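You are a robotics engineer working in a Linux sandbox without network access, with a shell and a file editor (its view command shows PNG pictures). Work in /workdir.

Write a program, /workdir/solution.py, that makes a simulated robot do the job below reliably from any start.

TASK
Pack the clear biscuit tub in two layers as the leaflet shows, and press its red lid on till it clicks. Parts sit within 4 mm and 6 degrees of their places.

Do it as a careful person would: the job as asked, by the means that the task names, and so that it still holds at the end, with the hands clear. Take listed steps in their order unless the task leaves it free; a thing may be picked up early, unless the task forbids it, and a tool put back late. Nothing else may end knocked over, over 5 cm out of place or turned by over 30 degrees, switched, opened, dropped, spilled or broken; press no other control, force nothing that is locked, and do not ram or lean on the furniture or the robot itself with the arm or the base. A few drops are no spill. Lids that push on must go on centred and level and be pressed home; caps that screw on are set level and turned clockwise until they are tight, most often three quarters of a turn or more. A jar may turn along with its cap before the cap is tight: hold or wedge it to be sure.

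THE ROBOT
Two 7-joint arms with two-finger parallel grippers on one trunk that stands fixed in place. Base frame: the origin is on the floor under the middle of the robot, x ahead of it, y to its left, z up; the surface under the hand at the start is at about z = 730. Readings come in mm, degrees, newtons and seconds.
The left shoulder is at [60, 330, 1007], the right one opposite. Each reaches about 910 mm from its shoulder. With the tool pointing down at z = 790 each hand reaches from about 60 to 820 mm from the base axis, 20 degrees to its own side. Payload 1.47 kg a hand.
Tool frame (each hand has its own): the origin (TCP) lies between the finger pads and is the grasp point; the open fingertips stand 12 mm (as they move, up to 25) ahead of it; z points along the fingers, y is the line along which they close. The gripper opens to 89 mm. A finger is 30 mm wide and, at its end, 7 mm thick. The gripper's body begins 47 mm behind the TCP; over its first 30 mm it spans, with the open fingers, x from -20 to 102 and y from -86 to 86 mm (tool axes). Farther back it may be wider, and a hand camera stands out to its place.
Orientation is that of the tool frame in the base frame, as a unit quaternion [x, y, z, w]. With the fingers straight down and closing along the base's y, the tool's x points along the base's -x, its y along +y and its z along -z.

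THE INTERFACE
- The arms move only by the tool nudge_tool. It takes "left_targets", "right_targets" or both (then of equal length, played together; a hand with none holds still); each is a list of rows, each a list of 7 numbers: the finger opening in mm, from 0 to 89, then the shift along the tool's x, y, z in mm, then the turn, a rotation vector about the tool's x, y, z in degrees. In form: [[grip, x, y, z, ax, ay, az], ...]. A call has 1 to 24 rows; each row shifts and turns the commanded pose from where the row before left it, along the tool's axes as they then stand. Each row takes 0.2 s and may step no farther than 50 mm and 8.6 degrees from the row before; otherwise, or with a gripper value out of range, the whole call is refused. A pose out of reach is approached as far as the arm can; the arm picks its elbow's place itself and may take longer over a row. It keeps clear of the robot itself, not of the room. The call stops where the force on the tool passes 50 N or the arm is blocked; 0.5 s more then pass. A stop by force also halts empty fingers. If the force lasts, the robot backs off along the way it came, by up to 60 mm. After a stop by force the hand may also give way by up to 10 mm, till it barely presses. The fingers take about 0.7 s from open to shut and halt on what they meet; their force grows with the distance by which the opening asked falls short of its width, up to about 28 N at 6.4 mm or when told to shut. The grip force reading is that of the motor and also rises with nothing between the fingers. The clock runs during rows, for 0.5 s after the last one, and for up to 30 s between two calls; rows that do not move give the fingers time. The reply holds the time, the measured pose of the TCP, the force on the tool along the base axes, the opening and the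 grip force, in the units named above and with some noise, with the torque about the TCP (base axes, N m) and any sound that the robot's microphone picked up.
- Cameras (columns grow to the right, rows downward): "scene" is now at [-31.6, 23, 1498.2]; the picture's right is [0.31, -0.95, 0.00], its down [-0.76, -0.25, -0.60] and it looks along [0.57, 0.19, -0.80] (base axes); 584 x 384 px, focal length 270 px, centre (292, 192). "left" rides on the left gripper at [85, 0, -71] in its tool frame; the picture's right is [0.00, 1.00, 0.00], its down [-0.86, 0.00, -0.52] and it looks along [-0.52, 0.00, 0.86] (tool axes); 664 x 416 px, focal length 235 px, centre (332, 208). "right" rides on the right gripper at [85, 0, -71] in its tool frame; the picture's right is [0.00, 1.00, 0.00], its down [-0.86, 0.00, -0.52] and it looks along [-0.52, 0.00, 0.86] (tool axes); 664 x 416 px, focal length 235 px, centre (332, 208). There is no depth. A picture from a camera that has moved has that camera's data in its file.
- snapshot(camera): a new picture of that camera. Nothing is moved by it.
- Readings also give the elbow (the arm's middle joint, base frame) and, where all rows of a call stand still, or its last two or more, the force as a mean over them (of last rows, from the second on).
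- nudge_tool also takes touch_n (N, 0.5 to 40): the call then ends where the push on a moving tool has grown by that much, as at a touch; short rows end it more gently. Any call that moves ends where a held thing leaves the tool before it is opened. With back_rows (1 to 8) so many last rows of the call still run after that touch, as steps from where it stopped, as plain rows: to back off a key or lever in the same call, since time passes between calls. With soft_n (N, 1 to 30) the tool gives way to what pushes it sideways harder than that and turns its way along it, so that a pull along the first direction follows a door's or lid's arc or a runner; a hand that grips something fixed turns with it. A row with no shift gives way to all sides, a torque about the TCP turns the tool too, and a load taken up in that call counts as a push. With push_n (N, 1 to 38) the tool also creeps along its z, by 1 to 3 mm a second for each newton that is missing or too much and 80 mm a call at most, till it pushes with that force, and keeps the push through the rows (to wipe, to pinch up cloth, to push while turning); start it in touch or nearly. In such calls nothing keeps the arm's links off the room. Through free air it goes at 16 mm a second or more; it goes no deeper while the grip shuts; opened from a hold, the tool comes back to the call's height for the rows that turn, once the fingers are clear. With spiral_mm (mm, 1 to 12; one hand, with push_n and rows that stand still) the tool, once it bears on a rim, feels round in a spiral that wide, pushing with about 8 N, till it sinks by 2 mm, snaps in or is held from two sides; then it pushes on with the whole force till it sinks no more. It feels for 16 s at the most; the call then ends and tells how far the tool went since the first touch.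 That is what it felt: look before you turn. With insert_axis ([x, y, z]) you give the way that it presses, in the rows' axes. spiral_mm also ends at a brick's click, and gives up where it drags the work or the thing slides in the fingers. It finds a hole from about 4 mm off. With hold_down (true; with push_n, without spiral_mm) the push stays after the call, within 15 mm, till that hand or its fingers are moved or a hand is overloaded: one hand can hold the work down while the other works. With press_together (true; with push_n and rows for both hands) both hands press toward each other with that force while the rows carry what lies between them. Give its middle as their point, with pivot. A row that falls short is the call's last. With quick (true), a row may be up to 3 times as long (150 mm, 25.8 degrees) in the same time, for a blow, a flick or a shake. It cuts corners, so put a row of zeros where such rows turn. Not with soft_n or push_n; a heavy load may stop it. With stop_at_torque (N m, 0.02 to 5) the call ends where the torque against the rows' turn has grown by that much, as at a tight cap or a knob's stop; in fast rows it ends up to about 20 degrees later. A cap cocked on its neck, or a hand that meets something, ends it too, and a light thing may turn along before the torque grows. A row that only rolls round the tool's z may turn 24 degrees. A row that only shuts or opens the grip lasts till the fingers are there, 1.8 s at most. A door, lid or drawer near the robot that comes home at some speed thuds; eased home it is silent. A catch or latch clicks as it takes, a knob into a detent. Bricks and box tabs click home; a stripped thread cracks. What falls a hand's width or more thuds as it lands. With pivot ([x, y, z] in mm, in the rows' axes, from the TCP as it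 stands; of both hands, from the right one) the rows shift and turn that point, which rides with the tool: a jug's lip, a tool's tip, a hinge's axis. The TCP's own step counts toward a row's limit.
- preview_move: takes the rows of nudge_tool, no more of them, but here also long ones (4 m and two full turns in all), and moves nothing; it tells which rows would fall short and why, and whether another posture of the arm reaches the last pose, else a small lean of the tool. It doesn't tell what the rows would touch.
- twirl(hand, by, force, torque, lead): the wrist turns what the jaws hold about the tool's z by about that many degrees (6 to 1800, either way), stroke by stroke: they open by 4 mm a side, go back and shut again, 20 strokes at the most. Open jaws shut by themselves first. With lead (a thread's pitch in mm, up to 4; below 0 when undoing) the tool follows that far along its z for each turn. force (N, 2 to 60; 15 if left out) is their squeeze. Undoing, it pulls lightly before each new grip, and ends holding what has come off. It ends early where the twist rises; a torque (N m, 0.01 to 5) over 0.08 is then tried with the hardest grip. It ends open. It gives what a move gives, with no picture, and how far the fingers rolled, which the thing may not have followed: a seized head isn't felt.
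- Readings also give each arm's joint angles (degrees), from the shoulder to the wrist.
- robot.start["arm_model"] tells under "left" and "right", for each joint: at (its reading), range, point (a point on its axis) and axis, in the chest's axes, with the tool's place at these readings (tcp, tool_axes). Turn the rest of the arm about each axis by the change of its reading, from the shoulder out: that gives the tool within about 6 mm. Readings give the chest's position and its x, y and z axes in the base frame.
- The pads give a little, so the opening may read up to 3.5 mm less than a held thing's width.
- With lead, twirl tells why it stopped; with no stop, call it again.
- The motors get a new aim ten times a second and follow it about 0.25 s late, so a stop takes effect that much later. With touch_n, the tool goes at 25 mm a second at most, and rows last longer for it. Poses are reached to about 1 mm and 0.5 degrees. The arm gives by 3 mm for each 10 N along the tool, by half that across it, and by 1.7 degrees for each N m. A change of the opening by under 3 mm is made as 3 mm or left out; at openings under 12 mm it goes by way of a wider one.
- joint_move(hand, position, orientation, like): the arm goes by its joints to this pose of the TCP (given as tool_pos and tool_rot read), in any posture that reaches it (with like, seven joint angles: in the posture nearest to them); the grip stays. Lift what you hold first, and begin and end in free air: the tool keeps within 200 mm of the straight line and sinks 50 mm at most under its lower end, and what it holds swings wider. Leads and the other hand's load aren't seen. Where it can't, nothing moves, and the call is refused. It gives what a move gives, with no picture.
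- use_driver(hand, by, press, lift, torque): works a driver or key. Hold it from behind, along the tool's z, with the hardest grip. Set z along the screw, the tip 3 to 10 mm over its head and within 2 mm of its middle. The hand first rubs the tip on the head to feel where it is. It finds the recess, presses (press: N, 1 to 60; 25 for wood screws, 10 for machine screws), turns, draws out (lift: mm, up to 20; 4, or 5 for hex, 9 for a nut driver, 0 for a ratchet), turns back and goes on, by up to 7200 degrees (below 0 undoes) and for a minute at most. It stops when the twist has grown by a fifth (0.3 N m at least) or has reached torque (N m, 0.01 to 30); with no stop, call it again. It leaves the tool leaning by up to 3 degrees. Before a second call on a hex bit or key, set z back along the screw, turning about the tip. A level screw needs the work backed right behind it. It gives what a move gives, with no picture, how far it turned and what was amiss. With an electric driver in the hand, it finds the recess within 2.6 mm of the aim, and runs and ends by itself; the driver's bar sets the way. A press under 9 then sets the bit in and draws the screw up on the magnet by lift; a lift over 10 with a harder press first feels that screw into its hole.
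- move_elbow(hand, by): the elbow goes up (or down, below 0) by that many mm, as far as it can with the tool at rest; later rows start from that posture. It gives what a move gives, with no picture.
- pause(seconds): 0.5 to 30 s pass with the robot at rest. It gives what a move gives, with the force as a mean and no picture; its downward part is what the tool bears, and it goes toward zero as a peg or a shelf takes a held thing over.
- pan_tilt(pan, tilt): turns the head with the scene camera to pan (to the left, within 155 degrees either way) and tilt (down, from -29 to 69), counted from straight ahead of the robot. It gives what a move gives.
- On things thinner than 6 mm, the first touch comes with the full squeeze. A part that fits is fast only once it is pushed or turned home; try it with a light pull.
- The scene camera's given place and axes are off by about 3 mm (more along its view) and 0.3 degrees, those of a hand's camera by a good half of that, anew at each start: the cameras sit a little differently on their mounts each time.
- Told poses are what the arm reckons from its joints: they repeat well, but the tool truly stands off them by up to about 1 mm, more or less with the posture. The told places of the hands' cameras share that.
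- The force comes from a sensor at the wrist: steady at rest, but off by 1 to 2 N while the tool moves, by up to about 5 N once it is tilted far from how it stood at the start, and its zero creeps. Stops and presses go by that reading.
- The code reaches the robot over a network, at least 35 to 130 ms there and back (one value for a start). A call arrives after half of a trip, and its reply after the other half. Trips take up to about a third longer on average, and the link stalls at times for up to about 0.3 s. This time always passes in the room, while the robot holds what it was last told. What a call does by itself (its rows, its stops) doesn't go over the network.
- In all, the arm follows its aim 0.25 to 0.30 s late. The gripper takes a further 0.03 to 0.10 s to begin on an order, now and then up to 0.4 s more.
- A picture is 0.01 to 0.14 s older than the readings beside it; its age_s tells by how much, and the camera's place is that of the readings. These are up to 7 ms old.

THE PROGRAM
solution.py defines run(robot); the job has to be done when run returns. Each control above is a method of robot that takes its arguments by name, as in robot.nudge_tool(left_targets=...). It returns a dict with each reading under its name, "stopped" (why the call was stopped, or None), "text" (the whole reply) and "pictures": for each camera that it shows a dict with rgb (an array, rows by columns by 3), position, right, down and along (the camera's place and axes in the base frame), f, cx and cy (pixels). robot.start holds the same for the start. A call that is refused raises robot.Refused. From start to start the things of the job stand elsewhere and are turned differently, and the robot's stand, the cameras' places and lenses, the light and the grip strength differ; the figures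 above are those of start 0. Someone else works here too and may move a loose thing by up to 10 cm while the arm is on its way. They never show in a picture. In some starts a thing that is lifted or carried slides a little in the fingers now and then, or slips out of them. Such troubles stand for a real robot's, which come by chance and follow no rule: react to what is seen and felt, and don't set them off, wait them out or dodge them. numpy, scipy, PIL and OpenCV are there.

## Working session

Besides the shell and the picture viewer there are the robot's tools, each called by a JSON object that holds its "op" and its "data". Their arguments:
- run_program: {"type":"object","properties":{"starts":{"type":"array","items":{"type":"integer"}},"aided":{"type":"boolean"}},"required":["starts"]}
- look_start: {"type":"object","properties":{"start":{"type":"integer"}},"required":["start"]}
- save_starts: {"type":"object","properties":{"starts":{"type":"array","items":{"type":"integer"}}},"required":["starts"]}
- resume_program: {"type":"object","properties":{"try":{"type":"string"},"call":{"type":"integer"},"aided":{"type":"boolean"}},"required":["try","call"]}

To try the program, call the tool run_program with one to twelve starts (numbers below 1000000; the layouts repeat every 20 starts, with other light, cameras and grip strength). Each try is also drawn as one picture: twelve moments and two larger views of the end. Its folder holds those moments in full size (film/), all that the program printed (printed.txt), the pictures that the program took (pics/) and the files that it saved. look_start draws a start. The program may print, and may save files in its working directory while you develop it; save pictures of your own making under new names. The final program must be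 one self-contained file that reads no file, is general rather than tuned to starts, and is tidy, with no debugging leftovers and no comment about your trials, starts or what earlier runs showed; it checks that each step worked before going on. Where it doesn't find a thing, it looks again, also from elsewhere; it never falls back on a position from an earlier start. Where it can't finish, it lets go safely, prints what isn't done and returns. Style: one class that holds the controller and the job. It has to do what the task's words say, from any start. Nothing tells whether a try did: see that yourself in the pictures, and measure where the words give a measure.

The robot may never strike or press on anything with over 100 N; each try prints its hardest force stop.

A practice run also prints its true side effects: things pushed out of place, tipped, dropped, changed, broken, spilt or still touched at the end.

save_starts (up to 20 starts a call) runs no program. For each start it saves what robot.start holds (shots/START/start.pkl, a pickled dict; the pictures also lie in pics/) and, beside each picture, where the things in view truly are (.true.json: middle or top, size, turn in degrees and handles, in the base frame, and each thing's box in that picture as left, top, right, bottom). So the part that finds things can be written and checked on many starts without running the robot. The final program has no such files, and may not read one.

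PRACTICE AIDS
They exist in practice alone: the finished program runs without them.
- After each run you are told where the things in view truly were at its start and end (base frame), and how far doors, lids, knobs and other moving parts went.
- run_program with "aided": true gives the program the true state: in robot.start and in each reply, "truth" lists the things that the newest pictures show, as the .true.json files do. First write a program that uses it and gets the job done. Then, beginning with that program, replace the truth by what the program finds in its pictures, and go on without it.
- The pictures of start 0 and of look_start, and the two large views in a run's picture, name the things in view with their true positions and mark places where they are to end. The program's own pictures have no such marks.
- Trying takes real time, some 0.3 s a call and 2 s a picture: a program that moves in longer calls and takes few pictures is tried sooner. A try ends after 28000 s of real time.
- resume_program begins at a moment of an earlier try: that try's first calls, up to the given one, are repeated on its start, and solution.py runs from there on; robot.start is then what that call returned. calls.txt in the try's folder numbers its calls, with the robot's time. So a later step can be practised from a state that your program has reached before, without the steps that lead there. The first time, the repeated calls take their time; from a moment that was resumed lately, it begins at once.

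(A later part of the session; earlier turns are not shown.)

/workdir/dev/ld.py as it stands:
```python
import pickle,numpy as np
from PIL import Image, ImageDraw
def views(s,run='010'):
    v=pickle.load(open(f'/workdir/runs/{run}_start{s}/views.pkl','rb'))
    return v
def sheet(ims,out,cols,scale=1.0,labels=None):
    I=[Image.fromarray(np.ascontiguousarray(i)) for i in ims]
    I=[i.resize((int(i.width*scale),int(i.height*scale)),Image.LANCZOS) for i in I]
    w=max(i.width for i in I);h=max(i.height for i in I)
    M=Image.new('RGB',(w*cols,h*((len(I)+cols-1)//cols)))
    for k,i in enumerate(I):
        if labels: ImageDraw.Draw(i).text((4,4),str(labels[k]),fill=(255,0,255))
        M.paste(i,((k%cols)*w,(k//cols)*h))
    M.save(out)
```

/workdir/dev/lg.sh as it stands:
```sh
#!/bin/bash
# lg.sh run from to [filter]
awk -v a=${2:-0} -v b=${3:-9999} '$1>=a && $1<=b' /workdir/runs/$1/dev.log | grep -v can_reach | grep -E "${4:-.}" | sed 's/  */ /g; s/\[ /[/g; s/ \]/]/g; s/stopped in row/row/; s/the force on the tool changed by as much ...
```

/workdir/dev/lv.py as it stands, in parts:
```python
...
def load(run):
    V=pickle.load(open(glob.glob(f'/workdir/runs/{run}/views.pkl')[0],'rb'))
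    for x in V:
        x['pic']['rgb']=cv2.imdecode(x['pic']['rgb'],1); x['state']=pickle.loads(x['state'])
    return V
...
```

{"op": "run_program", "data": {"starts": [101,102,104,106,107,109,110,111,113,116,119,125]}}

```text
start 101: the program ran to its end; ended at 374 s after 252 calls; force stops 0; side effects: none; picture: runs/024_start101/film.png
truly, at the start (base frame, mm): biscuit tub middle [563.0, 7.0, 761.0], turned -94.0 degrees; well insert middle [451.0, 213.0, 744.0], turned 72.0 degrees; ribbed insert middle [607.0, 212.0, 741.0], turned 85.0 degrees; pineapple biscuit middle [470.0, -209.0, 745.0], turned 90.0 degrees; pineapple biscuit middle [470.0, -268.0, 745.0], turned 130.0 degrees; pineapple biscuit middle [471.0, -327.0, 745.0], turned 170.0 degrees; pineapple biscuit middle [411.0, -209.0, 745.0], turned -150.0 degrees; pineapple biscuit middle [411.0, -268.0, 745.0], turned -110.0 degrees; pineapple biscuit middle [412.0, -327.0, 745.0], turned -70.0 degrees; cheese stick middle [428.0, 53.0, 741.0], turned -84.0 degrees; cheese stick middle [429.0, 6.0, 741.0], turned -93.0 degrees; cheese stick middle [429.0, -41.0, 741.0], turned -86.0 degrees; cheese stick middle [430.0, -88.0, 741.0], turned -95.0 degrees; tub lid middle [586.0, -254.0, 747.0], turned -88.0 degrees; biscuit sheet middle [441.0, -268.0, 734.0], turned -90.0 degrees; cheese stick sheet middle [429.0, -18.0, 734.0], turned -89.0 degrees
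truly, at the end (base frame, mm): biscuit tub middle [564.0, 8.0, 761.0], turned -94.0 degrees; well insert middle [564.0, 6.0, 748.0], turned 86.0 degrees; ribbed insert middle [564.0, 8.0, 774.0], turned 86.0 degrees; cheese stick middle [568.0, 62.0, 773.0], turned -94.0 degrees; cheese stick middle [565.0, 31.0, 773.0], turned -94.0 degrees; cheese stick middle [560.0, -48.0, 773.0], turned -94.0 degrees; cheese stick middle [562.0, -16.0, 773.0], turned -94.0 degrees; tub lid middle [564.0, 8.0, 803.0], turned -94.0 degrees; measuring cup middle [442.0, 532.0, 750.0], turned -102.0 degrees; measuring cup middle [315.0, 533.0, 750.0], turned -96.0 degrees; measuring cup middle [359.0, 437.0, 750.0], turned -84.0 degrees; measuring cup middle [487.0, 435.0, 750.0], turned -90.0 degrees; barrel cap middle [500.0, -535.0, 737.0], turned 90.0 degrees; six-sided end ring middle [435.0, -630.0, 738.0], turned -90.0 degrees; measuring cup middle [563.0, 540.0, 750.0], turned -78.0 degrees; plunger knob middle [522.0, -630.0, 744.0], turned 90.0 degrees
The tub is packed and its lid has clicked.
calls 252 pics 61 real 454 robot 374.1 click True

start 102: the program ran to its end; ended at 475 s after 318 calls; force stops 0; side effects: none; picture: runs/024_start102/film.png
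truly, at the start (base frame, mm): biscuit tub middle [627.0, 113.0, 761.0], turned 93.0 degrees; well insert middle [484.0, 310.0, 744.0], turned -92.0 degrees; ribbed insert middle [637.0, 340.0, 741.0], turned -104.0 degrees; pineapple biscuit middle [542.0, -80.0, 745.0], turned 88.0 degrees; pineapple biscuit middle [540.0, -139.0, 745.0], turned 128.0 degrees; pineapple biscuit middle [539.0, -198.0, 745.0], turned 168.0 degrees; pineapple biscuit middle [483.0, -78.0, 745.0], turned -152.0 degrees; pineapple biscuit middle [482.0, -137.0, 745.0], turned -112.0 degrees; pineapple biscuit middle [480.0, -196.0, 745.0], turned -72.0 degrees; cheese stick middle [488.0, 178.0, 741.0], turned -81.0 degrees; cheese stick middle [491.0, 131.0, 741.0], turned -90.0 degrees; cheese stick middle [494.0, 85.0, 741.0], turned -83.0 degrees; cheese stick middle [497.0, 38.0, 741.0], turned -92.0 degrees; tub lid middle [660.0, -105.0, 747.0], turned -90.0 degrees; biscuit sheet middle [511.0, -138.0, 734.0], turned -92.0 degrees; cheese stick sheet middle [493.0, 108.0, 734.0], turned -86.0 degrees
truly, at the end (base frame, mm): biscuit tub middle [627.0, 112.0, 761.0], turned 93.0 degrees; well insert middle [628.0, 112.0, 748.0], turned -86.0 degrees; ribbed insert middle [627.0, 112.0, 774.0], turned 93.0 degrees; cheese stick middle [625.0, 167.0, 773.0], turned -86.0 degrees; cheese stick middle [627.0, 134.0, 773.0], turned -87.0 degrees; cheese stick middle [629.0, 89.0, 773.0], turned -87.0 degrees; cheese stick middle [631.0, 55.0, 773.0], turned -87.0 degrees; tub lid middle [627.0, 112.0, 803.0], turned -86.0 degrees; measuring cup middle [409.0, 587.0, 750.0], turned -84.0 degrees; chilled dough roll middle [487.0, -595.0, 759.0], turned 90.0 degrees; six-sided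 end ring middle [485.0, -480.0, 738.0], turned -90.0 degrees; saucer middle [487.0, -595.0, 736.0], turned 90.0 degrees; measuring cup middle [537.0, 585.0, 750.0], turned -90.0 degrees; measuring cup middle [365.0, 683.0, 750.0], turned -96.0 degrees; plunger knob middle [572.0, -480.0, 744.0], turned 90.0 degrees; measuring cup middle [492.0, 682.0, 750.0], turned -102.0 degrees
T 71 Trouble: the pineapple biscuit isn't where it was.
T 117 Trouble: no arm can bring a pineapple biscuit to its place.
T 119 Trouble: no arm can bring a pineapple biscuit to its place.
The tub is packed and its lid has clicked.
calls 318 pics 77 real 606 robot 475.2 click True

start 104: the program ran to its end; ended at 358 s after 241 calls; force stops 0; side effects: none; picture: runs/024_start104/film.png
truly, at the start (base frame, mm): biscuit tub middle [580.0, 49.0, 761.0], turned -75.0 degrees; well insert middle [446.0, 277.0, 744.0], turned -83.0 degrees; ribbed insert middle [593.0, 300.0, 741.0], turned -99.0 degrees; pineapple biscuit middle [478.0, -100.0, 745.0], turned 91.0 degrees; pineapple biscuit middle [479.0, -159.0, 745.0], turned 131.0 degrees; pineapple biscuit middle [480.0, -218.0, 745.0], turned 171.0 degrees; pineapple biscuit middle [419.0, -101.0, 745.0], turned -149.0 degrees; pineapple biscuit middle [420.0, -160.0, 745.0], turned -109.0 degrees; pineapple biscuit middle [422.0, -219.0, 745.0], turned -69.0 degrees; cheese stick middle [431.0, 125.0, 741.0], turned -82.0 degrees; cheese stick middle [434.0, 78.0, 741.0], turned -91.0 degrees; cheese stick middle [436.0, 31.0, 741.0], turned -84.0 degrees; cheese stick middle [439.0, -16.0, 741.0], turned -93.0 degrees; tub lid middle [660.0, -283.0, 747.0], turned -167.0 degrees; biscuit sheet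 middle [450.0, -160.0, 734.0], turned -89.0 degrees; cheese stick sheet middle [435.0, 55.0, 734.0], turned -87.0 degrees
truly, at the end (base frame, mm): biscuit tub middle [581.0, 51.0, 761.0], turned -75.0 degrees; well insert middle [581.0, 51.0, 748.0], turned -75.0 degrees; ribbed insert middle [581.0, 51.0, 774.0], turned 105.0 degrees; cheese stick middle [586.0, 28.0, 773.0], turned -75.0 degrees; cheese stick middle [567.0, 103.0, 773.0], turned -75.0 degrees; cheese stick middle [575.0, 72.0, 773.0], turned -75.0 degrees; cheese stick middle [596.0, -3.0, 773.0], turned -75.0 degrees; tub lid middle [581.0, 51.0, 803.0], turned -75.0 degrees; measuring cup middle [359.0, 537.0, 750.0], turned -84.0 degrees; measuring cup middle [487.0, 535.0, 750.0], turned -90.0 degrees; six-sided end ring middle [435.0, -530.0, 738.0], turned -90.0 degrees; chilled dough roll middle [437.0, -645.0, 759.0], turned 90.0 degrees; measuring cup middle [442.0, 632.0, 750.0], turned -102.0 degrees; plunger knob middle [522.0, -530.0, 744.0], turned 90.0 degrees; measuring cup middle [315.0, 633.0, 750.0], turned -96.0 degrees; barrel cap middle [500.0, -435.0, 737.0], turned 90.0 degrees
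The tub is packed and its lid has clicked.
calls 241 pics 61 real 447 robot 357.5 click True

start 106: the program ran to its end; ended at 353 s after 239 calls; force stops 0; side effects: none; picture: runs/024_start106/film.png
truly, at the start (base frame, mm): biscuit tub middle [623.0, 71.0, 761.0], turned -79.0 degrees; well insert middle [510.0, 300.0, 744.0], turned -86.0 degrees; ribbed insert middle [654.0, 302.0, 741.0], turned -84.0 degrees; pineapple biscuit middle [525.0, -134.0, 745.0], turned 86.0 degrees; pineapple biscuit middle [520.0, -193.0, 745.0], turned 126.0 degrees; pineapple biscuit middle [516.0, -252.0, 745.0], turned 166.0 degrees; pineapple biscuit middle [466.0, -130.0, 745.0], turned -154.0 degrees; pineapple biscuit middle [462.0, -188.0, 745.0], turned -114.0 degrees; pineapple biscuit middle [457.0, -247.0, 745.0], turned -74.0 degrees; cheese stick middle [480.0, 106.0, 741.0], turned -83.0 degrees; cheese stick middle [482.0, 59.0, 741.0], turned -92.0 degrees; cheese stick middle [484.0, 12.0, 741.0], turned -85.0 degrees; cheese stick middle [486.0, -35.0, 741.0], turned -94.0 degrees; tub lid middle [668.0, -287.0, 747.0], turned 79.0 degrees; biscuit sheet middle [491.0, -191.0, 734.0], turned -94.0 degrees; cheese stick sheet middle [483.0, 36.0, 734.0], turned -88.0 degrees
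truly, at the end (base frame, mm): biscuit tub middle [624.0, 71.0, 761.0], turned -79.0 degrees; well insert middle [625.0, 71.0, 748.0], turned -79.0 degrees; ribbed insert middle [625.0, 71.0, 774.0], turned -78.0 degrees; cheese stick middle [614.0, 125.0, 773.0], turned -79.0 degrees; cheese stick middle [621.0, 93.0, 773.0], turned -78.0 degrees; cheese stick middle [636.0, 16.0, 773.0], turned -78.0 degrees; cheese stick middle [629.0, 48.0, 773.0], turned -78.0 degrees; tub lid middle [625.0, 72.0, 803.0], turned 101.0 degrees; measuring cup middle [409.0, 537.0, 750.0], turned -84.0 degrees; measuring cup middle [365.0, 633.0, 750.0], turned -96.0 degrees; six-sided end ring middle [485.0, -530.0, 738.0], turned -90.0 degrees; measuring cup middle [537.0, 535.0, 750.0], turned -90.0 degrees; chilled dough roll middle [487.0, -645.0, 759.0], turned 90.0 degrees; measuring cup middle [492.0, 632.0, 750.0], turned -102.0 degrees; saucer middle [487.0, -645.0, 736.0], turned 90.0 degrees; plunger knob middle [572.0, -530.0, 744.0], turned 90.0 degrees
The tub is packed and its lid has clicked.
calls 239 pics 61 real 462 robot 353.4 click True

start 107: the program ran to its end; ended at 375 s after 242 calls; force stops 0; side effects: none; picture: runs/024_start107/film.png
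truly, at the start (base frame, mm): biscuit tub middle [634.0, 51.0, 761.0], turned -92.0 degrees; well insert middle [502.0, 282.0, 744.0], turned -101.0 degrees; ribbed insert middle [650.0, 297.0, 741.0], turned -93.0 degrees; pineapple biscuit middle [513.0, -111.0, 745.0], turned 88.0 degrees; pineapple biscuit middle [511.0, -170.0, 745.0], turned 128.0 degrees; pineapple biscuit middle [509.0, -229.0, 745.0], turned 168.0 degrees; pineapple biscuit middle [454.0, -109.0, 745.0], turned -152.0 degrees; pineapple biscuit middle [452.0, -168.0, 745.0], turned -112.0 degrees; pineapple biscuit middle [451.0, -227.0, 745.0], turned -72.0 degrees; cheese stick middle [501.0, 121.0, 741.0], turned -87.0 degrees; cheese stick middle [500.0, 74.0, 741.0], turned -96.0 degrees; cheese stick middle [498.0, 27.0, 741.0], turned -89.0 degrees; cheese stick middle [496.0, -20.0, 741.0], turned -98.0 degrees; tub lid middle [673.0, -197.0, 747.0], turned -68.0 degrees; cheese stick sheet middle [499.0, 50.0, 734.0], turned -92.0 degrees; biscuit sheet middle [482.0, -169.0, 734.0], turned -92.0 degrees
truly, at the end (base frame, mm): biscuit tub middle [636.0, 53.0, 761.0], turned -92.0 degrees; well insert middle [637.0, 54.0, 748.0], turned -92.0 degrees; ribbed insert middle [636.0, 53.0, 774.0], turned -93.0 degrees; cheese stick middle [639.0, 108.0, 773.0], turned -93.0 degrees; cheese stick middle [638.0, 75.0, 773.0], turned -93.0 degrees; cheese stick middle [636.0, 30.0, 773.0], turned -93.0 degrees; cheese stick middle [634.0, -3.0, 773.0], turned -93.0 degrees; tub lid middle [636.0, 54.0, 803.0], turned 88.0 degrees; measuring cup middle [409.0, 537.0, 750.0], turned -84.0 degrees; measuring cup middle [365.0, 633.0, 750.0], turned -96.0 degrees; six-sided end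 ring middle [485.0, -530.0, 738.0], turned -90.0 degrees; measuring cup middle [537.0, 535.0, 750.0], turned -90.0 degrees; chilled dough roll middle [487.0, -645.0, 759.0], turned 90.0 degrees; measuring cup middle [492.0, 632.0, 750.0], turned -102.0 degrees; saucer middle [487.0, -645.0, 736.0], turned 90.0 degrees; plunger knob middle [572.0, -530.0, 744.0], turned 90.0 degrees
The tub is packed and its lid has clicked.
calls 242 pics 61 real 464 robot 374.5 click True

start 109: the program ran to its end; ended at 365 s after 242 calls; force stops 0; side effects: none; picture: runs/024_start109/film.png
truly, at the start (base frame, mm): biscuit tub middle [624.0, 190.0, 761.0], turned -85.0 degrees; well insert middle [493.0, 412.0, 744.0], turned -74.0 degrees; ribbed insert middle [637.0, 379.0, 741.0], turned -90.0 degrees; pineapple biscuit middle [541.0, -4.0, 745.0], turned 87.0 degrees; pineapple biscuit middle [537.0, -63.0, 745.0], turned 127.0 degrees; pineapple biscuit middle [534.0, -122.0, 745.0], turned 167.0 degrees; pineapple biscuit middle [482.0, -1.0, 745.0], turned -153.0 degrees; pineapple biscuit middle [478.0, -60.0, 745.0], turned -113.0 degrees; pineapple biscuit middle [475.0, -119.0, 745.0], turned -73.0 degrees; cheese stick middle [461.0, 260.0, 741.0], turned -83.0 degrees; cheese stick middle [463.0, 213.0, 741.0], turned -92.0 degrees; cheese stick middle [464.0, 166.0, 741.0], turned -85.0 degrees; cheese stick middle [466.0, 119.0, 741.0], turned -94.0 degrees; tub lid middle [655.0, -47.0, 747.0], turned -91.0 degrees; biscuit sheet middle [508.0, -62.0, 734.0], turned -93.0 degrees; measuring cup middle [537.0, 635.0, 750.0], turned -90.0 degrees
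truly, at the end (base frame, mm): biscuit tub middle [625.0, 191.0, 761.0], turned -85.0 degrees; well insert middle [626.0, 190.0, 748.0], turned -85.0 degrees; ribbed insert middle [625.0, 190.0, 774.0], turned 95.0 degrees; tub lid middle [625.0, 190.0, 803.0], turned -85.0 degrees; chilled dough roll middle [487.0, -545.0, 759.0], turned 90.0 degrees; measuring cup middle [410.0, 637.0, 750.0], turned -84.0 degrees; saucer middle [487.0, -545.0, 736.0], turned 90.0 degrees; six-sided end ring middle [485.0, -430.0, 738.0], turned -90.0 degrees; measuring cup middle [537.0, 635.0, 750.0], turned -90.0 degrees; plunger knob middle [572.0, -430.0, 744.0], turned 90.0 degrees; measuring cup middle [365.0, 733.0, 750.0], turned -96.0 degrees; measuring cup middle [492.0, 732.0, 750.0], turned -102.0 degrees; press stand middle [615.0, -610.0, 749.0], turned -90.0 degrees; barrel cap middle [550.0, -335.0, 737.0], turned 90.0 degrees; plunger middle [650.0, -430.0, 776.0], turned 90.0 degrees; press barrel middle [650.0, -345.0, 780.0], turned 90.0 degrees
The tub is packed and its lid has clicked.
calls 242 pics 63 real 470 robot 364.5 click True

start 110: the program ran to its end; ended at 417 s after 244 calls; force stops 0; side effects: none; picture: runs/024_start110/film.png
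truly, at the start (base frame, mm): biscuit tub middle [678.0, 42.0, 761.0], turned -85.0 degrees; well insert middle [536.0, 211.0, 744.0], turned 7.0 degrees; ribbed insert middle [694.0, 252.0, 741.0], turned -89.0 degrees; pineapple biscuit middle [576.0, -149.0, 745.0], turned 88.0 degrees; pineapple biscuit middle [575.0, -208.0, 745.0], turned 128.0 degrees; pineapple biscuit middle [573.0, -267.0, 745.0], turned 168.0 degrees; pineapple biscuit middle [518.0, -148.0, 745.0], turned -152.0 degrees; pineapple biscuit middle [516.0, -207.0, 745.0], turned -112.0 degrees; pineapple biscuit middle [514.0, -266.0, 745.0], turned -72.0 degrees; cheese stick middle [521.0, 79.0, 741.0], turned -89.0 degrees; cheese stick middle [518.0, 32.0, 741.0], turned -98.0 degrees; cheese stick middle [515.0, -14.0, 741.0], turned -91.0 degrees; cheese stick middle [511.0, -61.0, 741.0], turned -100.0 degrees; tub lid middle [697.0, -204.0, 747.0], turned -90.0 degrees; biscuit sheet middle [545.0, -208.0, 734.0], turned -92.0 degrees; cheese stick sheet middle [516.0, 9.0, 734.0], turned -94.0 degrees
truly, at the end (base frame, mm): biscuit tub middle [748.0, -15.0, 761.0], turned -91.0 degrees; well insert middle [614.0, 68.0, 749.0], turned 95.0 degrees; ribbed insert middle [694.0, 252.0, 741.0], turned -89.0 degrees; pineapple biscuit middle [576.0, -149.0, 745.0], turned 88.0 degrees; pineapple biscuit middle [575.0, -208.0, 745.0], turned 128.0 degrees; pineapple biscuit middle [573.0, -267.0, 745.0], turned 168.0 degrees; pineapple biscuit middle [518.0, -148.0, 745.0], turned -152.0 degrees; pineapple biscuit middle [516.0, -207.0, 745.0], turned -112.0 degrees; pineapple biscuit middle [514.0, -266.0, 745.0], turned -72.0 degrees; cheese stick middle [521.0, 79.0, 741.0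], turned -89.0 degrees; cheese stick middle [518.0, 32.0, 741.0], turned -98.0 degrees; cheese stick middle [515.0, -14.0, 741.0], turned -91.0 degrees; cheese stick middle [511.0, -61.0, 741.0], turned -100.0 degrees; tub lid middle [697.0, -204.0, 747.0], turned -90.0 degrees; measuring cup middle [459.0, 487.0, 750.0], turned -84.0 degrees; measuring cup middle [415.0, 583.0, 750.0], turned -96.0 degrees
T 19 Trouble: the well insert slipped out of the fingers.
T 43 Trouble: the well insert isn't where it was.
T 109 Trouble: a well insert is lost.
T 160 Trouble: the well insert isn't where it was.
T 181 Trouble: the well insert isn't where it was.
T 243 Trouble: a well insert is lost.
T 243 Not done: the well insert could not be packed. Not in place: well insert, pineapple biscuit, ribbed insert, cheese stick, lid. The lid is not pressed home.
calls 244 pics 105 real 442 robot 416.9 click False

start 111: the program ran to its end; ended at 210 s after 121 calls; force stops 0; side effects: none; picture: runs/024_start111/film.png
truly, at the start (base frame, mm): biscuit tub middle [747.0, 184.0, 761.0], turned -95.0 degrees; well insert middle [575.0, 391.0, 744.0], turned -89.0 degrees; ribbed insert middle [761.0, 411.0, 741.0], turned -92.0 degrees; pineapple biscuit middle [644.0, 12.0, 745.0], turned 88.0 degrees; pineapple biscuit middle [642.0, -47.0, 745.0], turned 128.0 degrees; pineapple biscuit middle [640.0, -106.0, 745.0], turned 168.0 degrees; pineapple biscuit middle [585.0, 14.0, 745.0], turned -152.0 degrees; pineapple biscuit middle [583.0, -45.0, 745.0], turned -112.0 degrees; pineapple biscuit middle [581.0, -104.0, 745.0], turned -72.0 degrees; cheese stick middle [609.0, 249.0, 741.0], turned -86.0 degrees; cheese stick middle [608.0,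 202.0, 741.0], turned -95.0 degrees; cheese stick middle [607.0, 155.0, 741.0], turned -88.0 degrees; cheese stick middle [607.0, 108.0, 741.0], turned -97.0 degrees; tub lid middle [760.0, -55.0, 747.0], turned -90.0 degrees; measuring cup middle [465.0, 733.0, 750.0], turned -96.0 degrees; measuring cup middle [510.0, 637.0, 750.0], turned -84.0 degrees
truly, at the end (base frame, mm): biscuit tub middle [747.0, 184.0, 761.0], turned -94.0 degrees; well insert middle [748.0, 183.0, 748.0], turned 86.0 degrees; ribbed insert middle [761.0, 411.0, 741.0], turned -92.0 degrees; pineapple biscuit middle [779.0, 230.0, 748.0], turned 118.0 degrees; pineapple biscuit middle [775.0, 181.0, 748.0], turned 130.0 degrees; pineapple biscuit middle [717.0, 134.0, 748.0], turned 118.0 degrees; pineapple biscuit middle [771.0, 132.0, 748.0], turned -41.0 degrees; pineapple biscuit middle [724.0, 234.0, 748.0], turned 58.0 degrees; pineapple biscuit middle [593.0, -39.0, 745.0], turned -70.0 degrees; cheese stick middle [609.0, 249.0, 741.0], turned -86.0 degrees; cheese stick middle [608.0, 202.0, 741.0], turned -95.0 degrees; cheese stick middle [607.0, 155.0, 741.0], turned -88.0 degrees; cheese stick middle [607.0, 108.0, 741.0], turned -97.0 degrees; tub lid middle [760.0, -55.0, 747.0], turned -90.0 degrees; measuring cup middle [510.0, 637.0, 750.0], turned -84.0 degrees; chilled dough roll middle [587.0, -545.0, 759.0], turned 90.0 degrees
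T 109 Trouble: the pineapple biscuit isn't where it was.
T 112 Trouble: no arm can bring a pineapple biscuit to its place.
T 114 Trouble: no arm can bring a pineapple biscuit to its place.
T 116 Trouble: no arm can bring a pineapple biscuit to its place.
T 118 Trouble: no arm can bring a pineapple biscuit to its place.
T 120 Trouble: no arm can bring a pineapple biscuit to its place.
T 120 Not done: the pineapple biscuit could not be packed. Not in place: pineapple biscuit, ribbed insert, cheese stick, lid. The lid is not pressed home.
calls 121 pics 36 real 245 robot 209.7 click False

start 113: the program ran to its end; ended at 427 s after 284 calls; force stops 0; side effects: none; picture: runs/024_start113/film.png
truly, at the start (base frame, mm): biscuit tub middle [752.0, 153.0, 761.0], turned 94.0 degrees; well insert middle [612.0, 410.0, 744.0], turned -92.0 degrees; ribbed insert middle [754.0, 381.0, 741.0], turned -92.0 degrees; pineapple biscuit middle [636.0, -13.0, 745.0], turned 85.0 degrees; pineapple biscuit middle [630.0, -71.0, 745.0], turned 125.0 degrees; pineapple biscuit middle [625.0, -130.0, 745.0], turned 165.0 degrees; pineapple biscuit middle [577.0, -7.0, 745.0], turned -155.0 degrees; pineapple biscuit middle [572.0, -66.0, 745.0], turned -115.0 degrees; pineapple biscuit middle [567.0, -125.0, 745.0], turned -75.0 degrees; cheese stick middle [581.0, 240.0, 741.0], turned -78.0 degrees; cheese stick middle [587.0, 193.0, 741.0], turned -87.0 degrees; cheese stick middle [592.0, 147.0, 741.0], turned -80.0 degrees; cheese stick middle [598.0, 100.0, 741.0], turned -89.0 degrees; tub lid middle [760.0, -55.0, 747.0], turned -90.0 degrees; cheese stick sheet middle [590.0, 170.0, 734.0], turned -83.0 degrees; measuring cup middle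 [510.0, 637.0, 750.0], turned -84.0 degrees
truly, at the end (base frame, mm): biscuit tub middle [753.0, 153.0, 761.0], turned 94.0 degrees; well insert middle [753.0, 152.0, 748.0], turned 94.0 degrees; ribbed insert middle [753.0, 153.0, 774.0], turned -86.0 degrees; tub lid middle [752.0, 153.0, 803.0], turned -86.0 degrees; measuring cup middle [510.0, 637.0, 750.0], turned -84.0 degrees; chilled dough roll middle [587.0, -545.0, 759.0], turned 90.0 degrees; saucer middle [587.0, -545.0, 736.0], turned 90.0 degrees; measuring cup middle [465.0, 733.0, 750.0], turned -96.0 degrees; six-sided end ring middle [585.0, -430.0, 738.0], turned -90.0 degrees; measuring cup middle [637.0, 635.0, 750.0], turned -90.0 degrees; measuring cup middle [592.0, 732.0, 750.0], turned -102.0 degrees; plunger knob middle [672.0, -430.0, 744.0], turned 90.0 degrees; barrel cap middle [650.0, -335.0, 737.0], turned 90.0 degrees; press stand middle [715.0, -610.0, 749.0], turned -90.0 degrees
T 217 Trouble: no arm can bring a lid to its place.
T 225 Trouble: the lid isn't where it was.
The tub is packed and its lid has clicked.
calls 284 pics 71 real 551 robot 426.6 click True

start 116: the program ran to its end; ended at 362 s after 234 calls; force stops 0; side effects: none; picture: runs/024_start116/film.png
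truly, at the start (base frame, mm): biscuit tub middle [640.0, 84.0, 761.0], turned -97.0 degrees; well insert middle [483.0, 304.0, 744.0], turned -109.0 degrees; ribbed insert middle [644.0, 295.0, 741.0], turned -101.0 degrees; pineapple biscuit middle [545.0, -136.0, 745.0], turned 89.0 degrees; pineapple biscuit middle [543.0, -195.0, 745.0], turned 129.0 degrees; pineapple biscuit middle [542.0, -254.0, 745.0], turned 169.0 degrees; pineapple biscuit middle [486.0, -134.0, 745.0], turned -151.0 degrees; pineapple biscuit middle [485.0, -193.0, 745.0], turned -111.0 degrees; pineapple biscuit middle [483.0, -252.0, 745.0], turned -71.0 degrees; cheese stick middle [465.0, 155.0, 741.0], turned -82.0 degrees; cheese stick middle [468.0, 108.0, 741.0], turned -91.0 degrees; cheese stick middle [470.0, 61.0, 741.0], turned -84.0 degrees; cheese stick middle [473.0, 15.0, 741.0], turned -93.0 degrees; tub lid middle [658.0, -167.0, 747.0], turned -89.0 degrees; cheese stick sheet middle [469.0, 85.0, 734.0], turned -87.0 degrees; biscuit sheet middle [514.0, -194.0, 734.0], turned -91.0 degrees
truly, at the end (base frame, mm): biscuit tub middle [641.0, 85.0, 761.0], turned -97.0 degrees; well insert middle [642.0, 83.0, 748.0], turned -97.0 degrees; ribbed insert middle [641.0, 85.0, 774.0], turned 83.0 degrees; cheese stick middle [648.0, 140.0, 773.0], turned -97.0 degrees; cheese stick middle [643.0, 107.0, 773.0], turned -97.0 degrees; cheese stick middle [638.0, 61.0, 773.0], turned -97.0 degrees; cheese stick middle [635.0, 30.0, 773.0], turned -97.0 degrees; tub lid middle [641.0, 84.0, 803.0], turned -97.0 degrees; measuring cup middle [410.0, 537.0, 750.0], turned -84.0 degrees; measuring cup middle [365.0, 633.0, 750.0], turned -96.0 degrees; six-sided end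 ring middle [485.0, -530.0, 738.0], turned -90.0 degrees; measuring cup middle [537.0, 535.0, 750.0], turned -90.0 degrees; chilled dough roll middle [487.0, -645.0, 759.0], turned 90.0 degrees; measuring cup middle [492.0, 632.0, 750.0], turned -102.0 degrees; saucer middle [487.0, -645.0, 736.0], turned 90.0 degrees; plunger knob middle [572.0, -530.0, 744.0], turned 90.0 degrees
The tub is packed and its lid has clicked.
calls 234 pics 61 real 430 robot 362.4 click True

start 119: the program ran to its end; ended at 372 s after 238 calls; force stops 0; side effects: none; picture: runs/024_start119/film.png
truly, at the start (base frame, mm): biscuit tub middle [562.0, -62.0, 761.0], turned -92.0 degrees; well insert middle [448.0, 188.0, 744.0], turned -93.0 degrees; ribbed insert middle [584.0, 188.0, 741.0], turned -87.0 degrees; pineapple biscuit middle [463.0, -209.0, 745.0], turned 91.0 degrees; pineapple biscuit middle [463.0, -268.0, 745.0], turned 131.0 degrees; pineapple biscuit middle [464.0, -327.0, 745.0], turned 171.0 degrees; pineapple biscuit middle [404.0, -210.0, 745.0], turned -149.0 degrees; pineapple biscuit middle [405.0, -269.0, 745.0], turned -109.0 degrees; pineapple biscuit middle [405.0, -328.0, 745.0], turned -69.0 degrees; cheese stick middle [416.0, 53.0, 741.0], turned -77.0 degrees; cheese stick middle [422.0, 7.0, 741.0], turned -86.0 degrees; cheese stick middle [428.0, -40.0, 741.0], turned -79.0 degrees; cheese stick middle [435.0, -87.0, 741.0], turned -88.0 degrees; tub lid middle [616.0, -262.0, 747.0], turned -97.0 degrees; cheese stick sheet middle [425.0, -17.0, 734.0], turned -82.0 degrees; biscuit sheet middle [434.0, -269.0, 734.0], turned -89.0 degrees
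truly, at the end (base frame, mm): biscuit tub middle [562.0, -62.0, 761.0], turned -92.0 degrees; well insert middle [562.0, -62.0, 748.0], turned -92.0 degrees; ribbed insert middle [562.0, -64.0, 774.0], turned -92.0 degrees; cheese stick middle [562.0, -87.0, 773.0], turned -92.0 degrees; cheese stick middle [564.0, -41.0, 773.0], turned -92.0 degrees; cheese stick middle [564.0, -8.0, 773.0], turned -92.0 degrees; cheese stick middle [561.0, -120.0, 773.0], turned -92.0 degrees; tub lid middle [563.0, -62.0, 803.0], turned -92.0 degrees; measuring cup middle [442.0, 532.0, 750.0], turned -102.0 degrees; measuring cup middle [315.0, 533.0, 750.0], turned -96.0 degrees; measuring cup middle [359.0, 437.0, 750.0], turned -84.0 degrees; measuring cup middle [487.0, 435.0, 750.0], turned -90.0 degrees; barrel cap middle [500.0, -535.0, 737.0], turned 90.0 degrees; six-sided end ring middle [435.0, -630.0, 738.0], turned -90.0 degrees; measuring cup middle [563.0, 540.0, 750.0], turned -78.0 degrees; plunger knob middle [522.0, -630.0, 744.0], turned 90.0 degrees
The tub is packed and its lid has clicked.
calls 238 pics 61 real 456 robot 372.0 click True

start 125: the program ran to its end; ended at 393 s after 268 calls; force stops 0; side effects: none; picture: runs/024_start125/film.png
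truly, at the start (base frame, mm): biscuit tub middle [642.0, 141.0, 761.0], turned -83.0 degrees; well insert middle [502.0, 367.0, 744.0], turned -94.0 degrees; ribbed insert middle [642.0, 360.0, 741.0], turned -88.0 degrees; pineapple biscuit middle [534.0, -42.0, 745.0], turned 95.0 degrees; pineapple biscuit middle [539.0, -101.0, 745.0], turned 135.0 degrees; pineapple biscuit middle [544.0, -160.0, 745.0], turned 175.0 degrees; pineapple biscuit middle [476.0, -47.0, 745.0], turned -145.0 degrees; pineapple biscuit middle [481.0, -106.0, 745.0], turned -105.0 degrees; pineapple biscuit middle [485.0, -165.0, 745.0], turned -65.0 degrees; cheese stick middle [475.0, 193.0, 741.0], turned -85.0 degrees; cheese stick middle [474.0, 146.0, 741.0], turned -94.0 degrees; cheese stick middle [474.0, 99.0, 741.0], turned -87.0 degrees; cheese stick middle [474.0, 52.0, 741.0], turned -96.0 degrees; tub lid middle [660.0, -105.0, 747.0], turned -90.0 degrees; biscuit sheet middle [510.0, -103.0, 734.0], turned -85.0 degrees; cheese stick sheet middle [474.0, 122.0, 734.0], turned -90.0 degrees
truly, at the end (base frame, mm): biscuit tub middle [644.0, 142.0, 761.0], turned -83.0 degrees; well insert middle [644.0, 142.0, 748.0], turned -83.0 degrees; ribbed insert middle [645.0, 141.0, 774.0], turned -83.0 degrees; tub lid middle [644.0, 142.0, 803.0], turned -83.0 degrees; measuring cup middle [409.0, 587.0, 750.0], turned -84.0 degrees; chilled dough roll middle [487.0, -595.0, 759.0], turned 90.0 degrees; six-sided end ring middle [485.0, -480.0, 738.0], turned -90.0 degrees; measuring cup middle [537.0, 585.0, 750.0], turned -90.0 degrees; saucer middle [487.0, -595.0, 736.0], turned 90.0 degrees; measuring cup middle [365.0, 683.0, 750.0], turned -96.0 degrees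; measuring cup middle [492.0, 682.0, 750.0], turned -102.0 degrees; plunger knob middle [572.0, -480.0, 744.0], turned 90.0 degrees; barrel cap middle [550.0, -385.0, 737.0], turned 90.0 degrees; measuring cup middle [613.0, 690.0, 750.0], turned -78.0 degrees; press barrel middle [650.0, -395.0, 780.0], turned 90.0 degrees; plunger middle [650.0, -480.0, 776.0], turned 90.0 degrees
T 65 Trouble: the pineapple biscuit isn't where it was.
T 71 Trouble: the pineapple biscuit isn't where it was.
The tub is packed and its lid has clicked.
calls 268 pics 74 real 485 robot 393.2 click True
```

```bash
cd /workdir && dev/lg.sh 024_start110 8 48 | cut -c1-170 | head -70; python3 - <<'E'
exec(open('/workdir/dev/lv.py').read().split("if __name__")[0])
V=load('024_start110')
idx=[i for i,x in enumerate(V) if 8<=x['call']<=43]
print([(i,V[i]['call']) for i in idx])
sheet([V[i]['pic']['rgb'][::-1,::-1] for i in idx[1:7]],'/tmp/m.png',2,1,[V[i]['call'] for i in idx[1:7]])
E
```

```text
9 snap 2 l [640.6 45.8 900.2] [0.1 -0.1 -0.2]
9 locate tub 2 [(677, 42, 730, 0.87), (675, 67, 730, 0.53)]
11 snap 3 l [662.5 67.4 879.6] [-0.1 -0.1 -0.2]
11 fit tub 1 [677.3 42.3 729.9] y94.7 t0.0 sh 0.96/0.94 vis 0.96 dbt 0.18 
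11 locate biscuit 6 [(575, -268, 734, 1.0), (519, -148, 734, 1.0), (516, -266, 734, 1.0), (518, -207, 734, 1.0), (578, -149, 734, 1.0), (576, -209, 734, 1.0)]
11 locate stick 4 [(520, 33, 734, 0.96), (514, -14, 734, 0.95), (513, -61, 734, 0.94), (523, 80, 734, 0.93)]
12 choose_plan == wells [535.3 211.1 730.] left w10 take [6.8 -5. 0.] put [94.7 -5. -0.] cost 0.7 q [-10 58 61 68 -49 79 -134]
14 snap 4 l [537.2 211.1 832.8] [6.8 -5. 0.3]
14 fit wells 1 [535.4 210.4 730.] y6.8 t0.0 sh 0.96/0.95 vis 0.79 dbt 0.10 
15 align [-0.1 0. 0.2 -0.2 0.4 -0.]
16 snap 5 l [536.7 210.5 790.2] [6.8 -4.6 -0.2]
16 fit wells 1 [535.6 210.4 730.] y6.7 t0.0 sh 0.96/0.94 vis 0.82 dbt 0.08 
16 fit wells 2 [535.6 210.4 729.9] y6.8 t0.0 sh 0.96/0.94 vis 0.80 dbt 0.07 
16 fit wells 2 [535.5 210.4 730.] y6.8 t0.0 sh 0.96/0.94 vis 0.80 dbt 0.07 
16 align [-0.4 0. 2.1 -0.2 0.4 0.]
17 lower h 0.2 xy [-0.4 0.1] F [-0.2, 0.0, -0.3] M [0.01, 0.0, 0.0]
18 set_grip 0.0 -> 9.9 21.0
19 ! [662.5 72.6 840.4] F [-0.1, 0.1, -0.3] M [-0.01, -0.02, 0.01] open 0.0 row 15 (left hand): the held thing left the tool; the commanded pose is now the measured one 
19 TROUBLE the well insert slipped out of the fingers
21 snap 6 l [676.9 42.4 850.3] [0.1 10. -0.]
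21 fit wells 1 [681.6 40.3 734.] y-85.2 t0.0 sh 0.02/0.01 vis 1.00 dbt 1.28 
21 fit tub 1 [673.2 41.6 730.] y-87.6 t0.0 sh 0.07/0.06 vis 0.97 dbt 0.55 
21 locate tub 1 [(747, -18, 730, 0.66)]
23 snap 7 l [732.3 7.1 879.5] [-0.1 19.9 0.4]
23 fit tub 1 [747.5 -18.3 730.] y89.2 t0.0 sh 0.52/0.17 vis 1.00 dbt 0.36 
25 snap 8 l [657.4 72.1 879.7] [-0.1 0. -0.3]
25 fit wells 1 [681.4 44.2 734.] y-86.7 t0.0 sh 0.02/0.00 vis 1.00 dbt 4.00 
25 fit tub 1 [670.9 42.9 730.] y-84.4 t0.0 sh 0.18/0.11 vis 0.97 dbt 0.50 
25 locate tub 2 [(747, -17, 730, 0.69), (772, 7, 730, 0.56)]
27 snap 9 l [732. 8.1 880.5] [-0.1 20.1 0.1]
27 fit tub 1 [747.5 -15.3 730.] y89.5 t0.0 sh 0.59/0.22 vis 1.00 dbt 0.25 
29 snap 10 l [726.6 31.5 879.2] [0.2 19.9 -0.3]
29 fit tub 1 [772.4 3.1 730.] y0.2 t0.0 sh 0.35/0.20 vis 1.00 dbt 0.28 
31 snap 11 l [657.5 12.6 880.] [-0. 9.8 0.3]
31 fit wells 1 [681.7 41.8 734.] y-85.8 t0.0 sh 0.02/0.00 vis 1.00 dbt 4.00 
31 fit tub 1 [676.7 46.1 730.] y-88.1 t0.0 sh 0.10/0.05 vis 1.00 dbt 0.71 
31 locate tub 1 [(746, -19, 730, 0.63)]
33 snap 12 l [731.3 6.7 880.7] [0. 20.3 0.]
33 fit tub 1 [747.6 -15.3 730.] y89.4 t0.0 sh 0.56/0.23 vis 1.00 dbt 0.27 
35 snap 13 l [717.5 -15.3 930.2] [0.2 19.9 -0.3]
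35 fit wells 1 [748.3 -15.3 734.] y-90.6 t0.0 sh 0.00/0.00 vis 1.00 dbt 4.00 
35 fit tub 1 [747.4 -15.6 730.] y-90.7 t0.0 sh 0.52/0.17 vis 1.00 dbt 0.28 
35 locate tub 0 []
35 inspect ('wells', set(), [])
37 snap 14 l [663.2 71.8 900.2] [-0.1 0. -0.1]
37 locate wells 0 []
39 snap 15 l [632.1 73.1 989.9] [-0.1 -0.1 -0.]
39 locate wells 1 [(612, 68, 730, 0.83)]
39 search ('wells', 0, [array([611.9, 68.5, 730.])])
41 choose_plan == wells [611.9 68.5 730.] right w32 take [5.1 20. -0.] put [-0.6 20. -0.] cost 4.7 q [-128 54 121 128 -44 88 -111]
43 snap 16 r [606.3 67.8 833.3] [5.1 20.1 0.]
43 fit wells 1 [617.2 70. 730.] y95.6 t0.0 sh 0.31/0.17 vis 1.00 dbt 0.39 
43 TROUBLE the well insert isn't where it was
45 snap 17 r [747.7 -16. 849.7] [0. 19.8 0.]
45 fit wells 1 [744.2 -16.1 734.] y-90.3 t0.0 sh 0.05/0.00 vis 1.00 dbt 2.98 
45 fit tub 1 [748.4 -12.4 730.] y-90.4 t0.0 sh 0.68/0.09 vis 1.00 dbt 0.44 
45 locate tub 1 [(748, -16, 730, 0.73)]
47 snap 18 r [702.7 9.4 879.8] [-0.1 20.3 0.1]
47 fit tub 1 [748.5 -18.2 730.] y89.6 t0.0 sh 0.65/0.33 vis 1.00 dbt 0.33 
[(2, 9), (3, 11), (4, 14), (5, 16), (6, 21), (7, 23), (8, 25), (9, 27), (10, 29), (11, 31), (12, 33), (13, 35), (14, 37), (15, 39), (16, 43)]
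```

View /tmp/m.png

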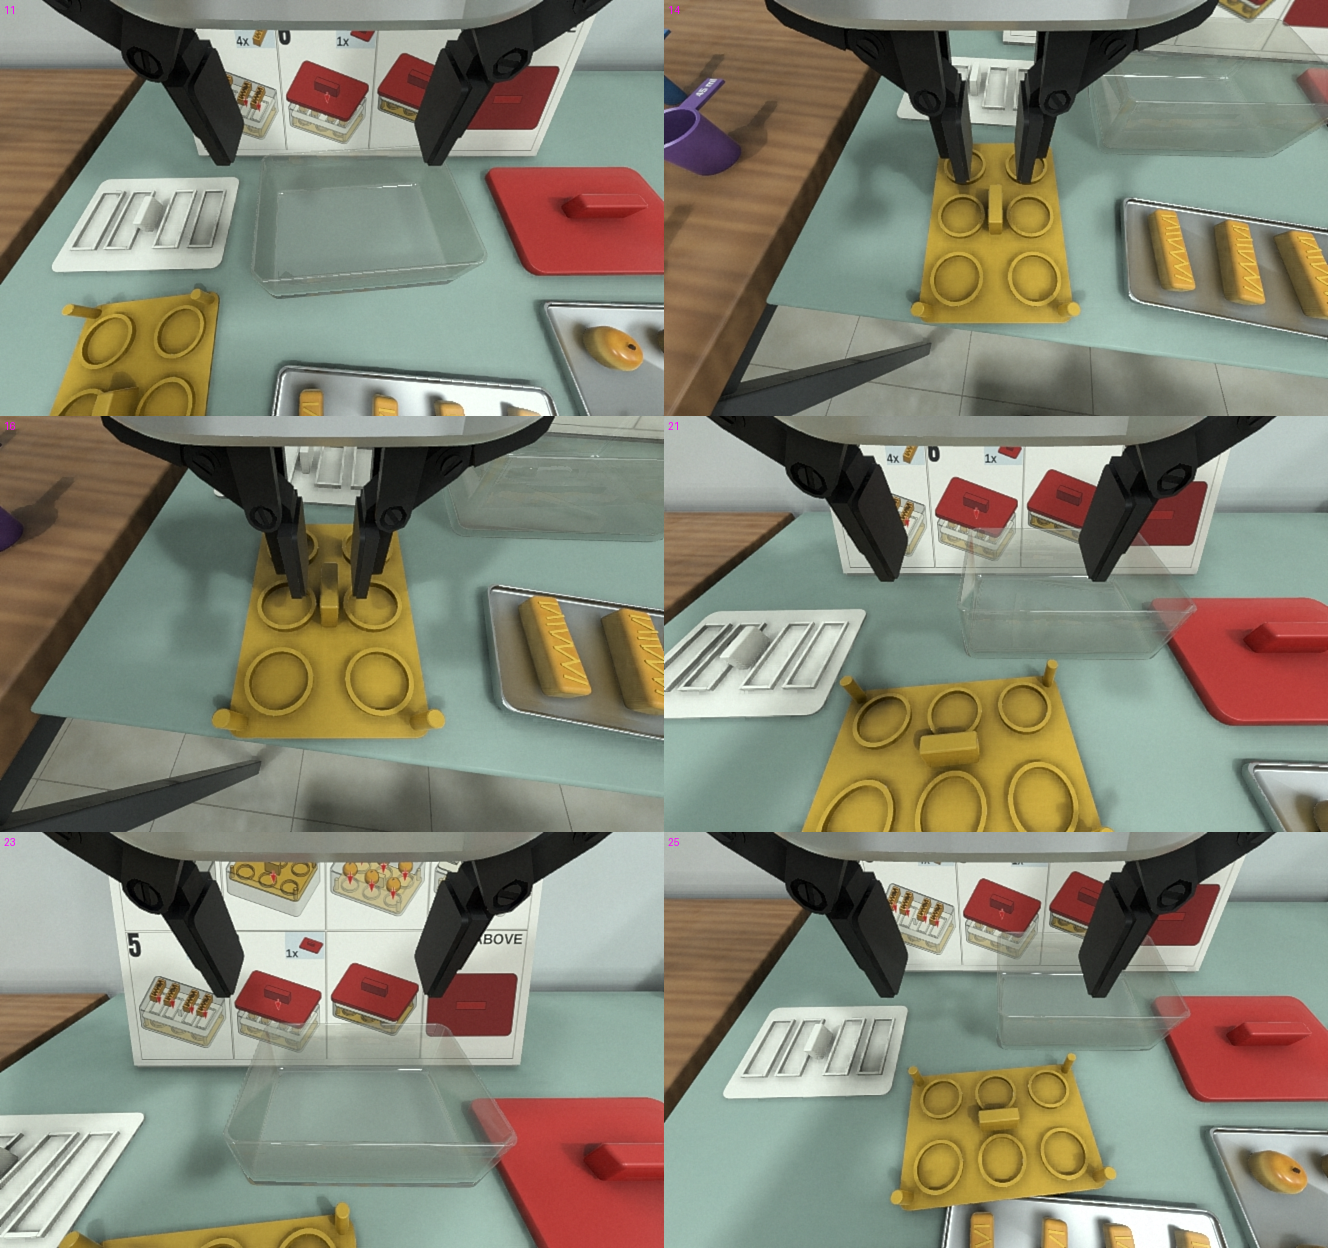

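```bash
cd /workdir && dev/lg.sh 024_start111 103 114 '==|TROUBLE|locate|search|preview|NO PLAN|inspect'; echo; dev/lg.sh 024_start102 66 135 '==|TROUBLE|locate|search|preview|NO PLAN|inspect' | cut -c1-170; echo; dev/lg.sh 024_start113 205 240 '==|TROUBLE|locate|search|preview|NO PLAN|inspect|fit lid'; echo;  dev/lg.sh 024_start125 58 80 '==|TROUBLE|locate|search|preview|NO PLAN|inspect|fit biscuit 1'
```

```text
105 choose_plan == biscuit [581.9 -106. 733.9] left w28 take [-5. 5. 0.] put [-4.2 5. 0.] cost 0.3 q [-18 64 58 66 -42 68 -147]
109 TROUBLE the pineapple biscuit isn't where it was
112 inspect ('biscuit', {0, 1, 2, 3, 4}, [array([750.6, 126.4, 739.])])
112 search ('biscuit', 0, [array([750.6, 126.4, 739.])])
112 choose_plan NO PLAN
112 choose_plan NO PLAN
112 TROUBLE no arm can bring a pineapple biscuit to its place
114 inspect ('biscuit', {0, 1, 2, 3, 4}, [array([750.4, 126.2, 739.])])
114 search ('biscuit', 0, [array([750.4, 126.2, 739.])])
114 choose_plan NO PLAN
114 choose_plan NO PLAN
114 TROUBLE no arm can bring a pineapple biscuit to its place

69 choose_plan == biscuit [541.7 -140. 733.9] left w28 take [-0. 5. 0.] put [-1.5 5. -0.] cost 0.2 q [-19 62 64 79 -47 66 -137]
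71 TROUBLE the pineapple biscuit isn't where it was
73 inspect ('biscuit', {0, 1}, [array([482.7, -138.2, 733.9]), array([539.8, -199. , 733.9]), array([481.1, -197.3, 733.9]), array([634.2, 170.5, 739.])])
73 search ('biscuit', 0, [array([482.7, -138.2, 733.9]), array([539.8, -199. , 733.9]), array([481.1, -197.3, 733.9]), array([634.2, 170.5, 739.])])
73 choose_plan NO PLAN
74 choose_plan == biscuit [482.7 -138.2 733.9] left w28 take [0. 0. 0.] put [-1.6 -0. 0.] cost 0.0 q [-23 53 63 87 -49 70 -132]
87 choose_plan NO PLAN
88 choose_plan == biscuit [539.8 -199. 733.9] left w28 take [130. -10. 8.] put [-1.5 -10. 8.] cost 10.5 q [-18 57 58 80 -49 70 -137]
101 choose_plan NO PLAN
102 choose_plan == biscuit [481.1 -197.3 733.9] left w28 take [30. -10. -5.] put [33.3 -10. -5.] cost 8.6 q [-21 54 60 83 -47 84 -137]
117 choose_plan NO PLAN
117 choose_plan NO PLAN
117 TROUBLE no arm can bring a pineapple biscuit to its place
119 inspect ('biscuit', {0, 1, 2, 3, 4}, [array([635.5, 170.9, 739.])])
119 search ('biscuit', 0, [array([635.5, 170.9, 739.])])
119 choose_plan NO PLAN
119 choose_plan NO PLAN
119 TROUBLE no arm can bring a pineapple biscuit to its place
121 inspect ('biscuit', {0, 1, 2, 3, 4}, [])
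123 locate biscuit 0 []
125 locate biscuit 0 []
127 locate biscuit 0 []
129 locate biscuit 0 []
131 locate biscuit 0 []
133 locate biscuit 0 []
135 locate biscuit 0 []

215 locate stick 4 [(757, 97, 767, 1.0), (753, 130, 767, 0.97), (750, 175, 768, 0.73), (748, 206, 768, 0.58)]
215 inspect ('stick', {0, 1, 2, 3}, [])
216 preview 6 left hand would fall short: row 1, 2 (row 1: the arm is stretched; short by 45.0 mm and 18.0 degrees; another posture of the arm reaches the last pose)
217 preview 6 left hand would fall short: row 1 (row 1: the arm is stretched; short by 43.0 mm and 19.0 degrees; another posture of the arm reaches the last pose)
217 choose_plan NO PLAN
217 TROUBLE no arm can bring a lid to its place
219 fit lid 1 [756.1 157. 785.5] y-86.2 t0.0 sh 0.07/0.01 vis 0.76 dbt 0.62 
219 fit lid 1 [756.1 157. 785.5] y-86.3 t0.0 sh 0.07/0.01 vis 0.76 dbt 0.61 
219 inspect ('lid', set(), [array([758.3, -53.2, 730.])])
219 search ('lid', 0, [array([758.3, -53.2, 730.])])
220 preview 6 left hand would fall short: row 1 (row 1: the arm is stretched; short by 20.0 mm and 7.0 degrees; another posture of the arm reaches the last pose)
221 choose_plan == lid [758.3 -53.2 730.] left w60 take [-0.1 30. 0.] put [4.2 30. -0.] cost 7.5 q [8 76 31 19 -24 88 -102]
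223 fit lid 1 [758.4 -54.9 730.1] y90.1 t0.0 sh 0.94/0.94 vis 1.00 dbt 0.10 
225 fit lid 1 [758.6 -52.8 730.1] y89.2 t0.0 sh 0.01/0.00 vis 0.93 dbt 1.99 
225 fit lid 2 [758.3 -54.9 730.1] y90.1 t0.0 sh 0.49/0.48 vis 0.96 dbt 0.10 
225 fit lid 2 [758.4 -54.9 730.] y90.1 t0.0 sh 0.49/0.48 vis 0.96 dbt 0.10 
225 TROUBLE the lid isn't where it was
228 fit lid 1 [752.9 152.8 785.5] y-85.7 t0.0 sh 0.06/0.00 vis 0.87 dbt 4.00 
228 fit lid 1 [752.9 152.6 785.5] y-85.7 t0.0 sh 0.06/0.00 vis 0.87 dbt 4.00 
228 inspect ('lid', set(), [])
230 locate lid 1 [(747, -123, 730, 0.98)]
230 search ('lid', 0, [array([746.6, -123.5, 730.])])
230 choose_plan NO PLAN
232 choose_plan == lid [746.6 -123.5 730.] right w60 take [1.5 20. 0.] put [-0.1 20. 0.] cost 4.0 q [-129 54 121 128 -44 88 -111]
234 fit lid 1 [747. -123.2 730.] y91.3 t0.0 sh 0.94/0.94 vis 1.00 dbt 0.10 
236 fit lid 1 [746.2 -123.2 730.1] y91.4 t0.0 sh 0.93/0.93 vis 0.90 dbt 0.09 
236 fit lid 2 [746.9 -123.2 730.1] y91.3 t0.0 sh 0.80/0.70 vis 0.95 dbt 0.07 
236 fit lid 2 [746.9 -123.2 730.] y91.3 t0.0 sh 0.81/0.70 vis 0.95 dbt 0.07 

61 choose_plan == biscuit [475.4 -47.1 733.9] left w28 take [0. 0. 0.] put [1.9 -0. 0.] cost 0.0 q [-21 62 64 77 -47 66 -137]
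63 fit biscuit 1 [475.5 -47.4 734.] y0.0 t0.0 sh 0.99/0.98 vis 1.00 dbt 0.39 
65 fit biscuit 1 [475.5 -47.4 734.] y0.0 t0.0 sh 0.00/0.00 vis 1.00 dbt 2.00 
65 TROUBLE the pineapple biscuit isn't where it was
68 inspect ('biscuit', {0, 1}, [array([480.1, -106.2, 733.9]), array([543.8, -160.3, 733.9]), array([485. , -165. , 733.9]), array([663.8, 113.9, 739.])])
68 search ('biscuit', 0, [array([480.1, -106.2, 733.9]), array([543.8, -160.3, 733.9]), array([485. , -165. , 733.9]), array([663.8, 113.9, 739.])])
69 choose_plan == biscuit [663.8 113.9 739.] left w28 take [126.9 -0. -5.] put [6.9 -0. -5.] cost 2.0 q [-25 54 62 86 -49 70 -136]
71 TROUBLE the pineapple biscuit isn't where it was
73 inspect ('biscuit', {0, 1}, [array([480.1, -106.2, 733.9]), array([543.8, -160.3, 733.9]), array([485. , -165. , 733.9])])
75 locate biscuit 0 []
77 locate biscuit 0 []
79 locate biscuit 0 []
```

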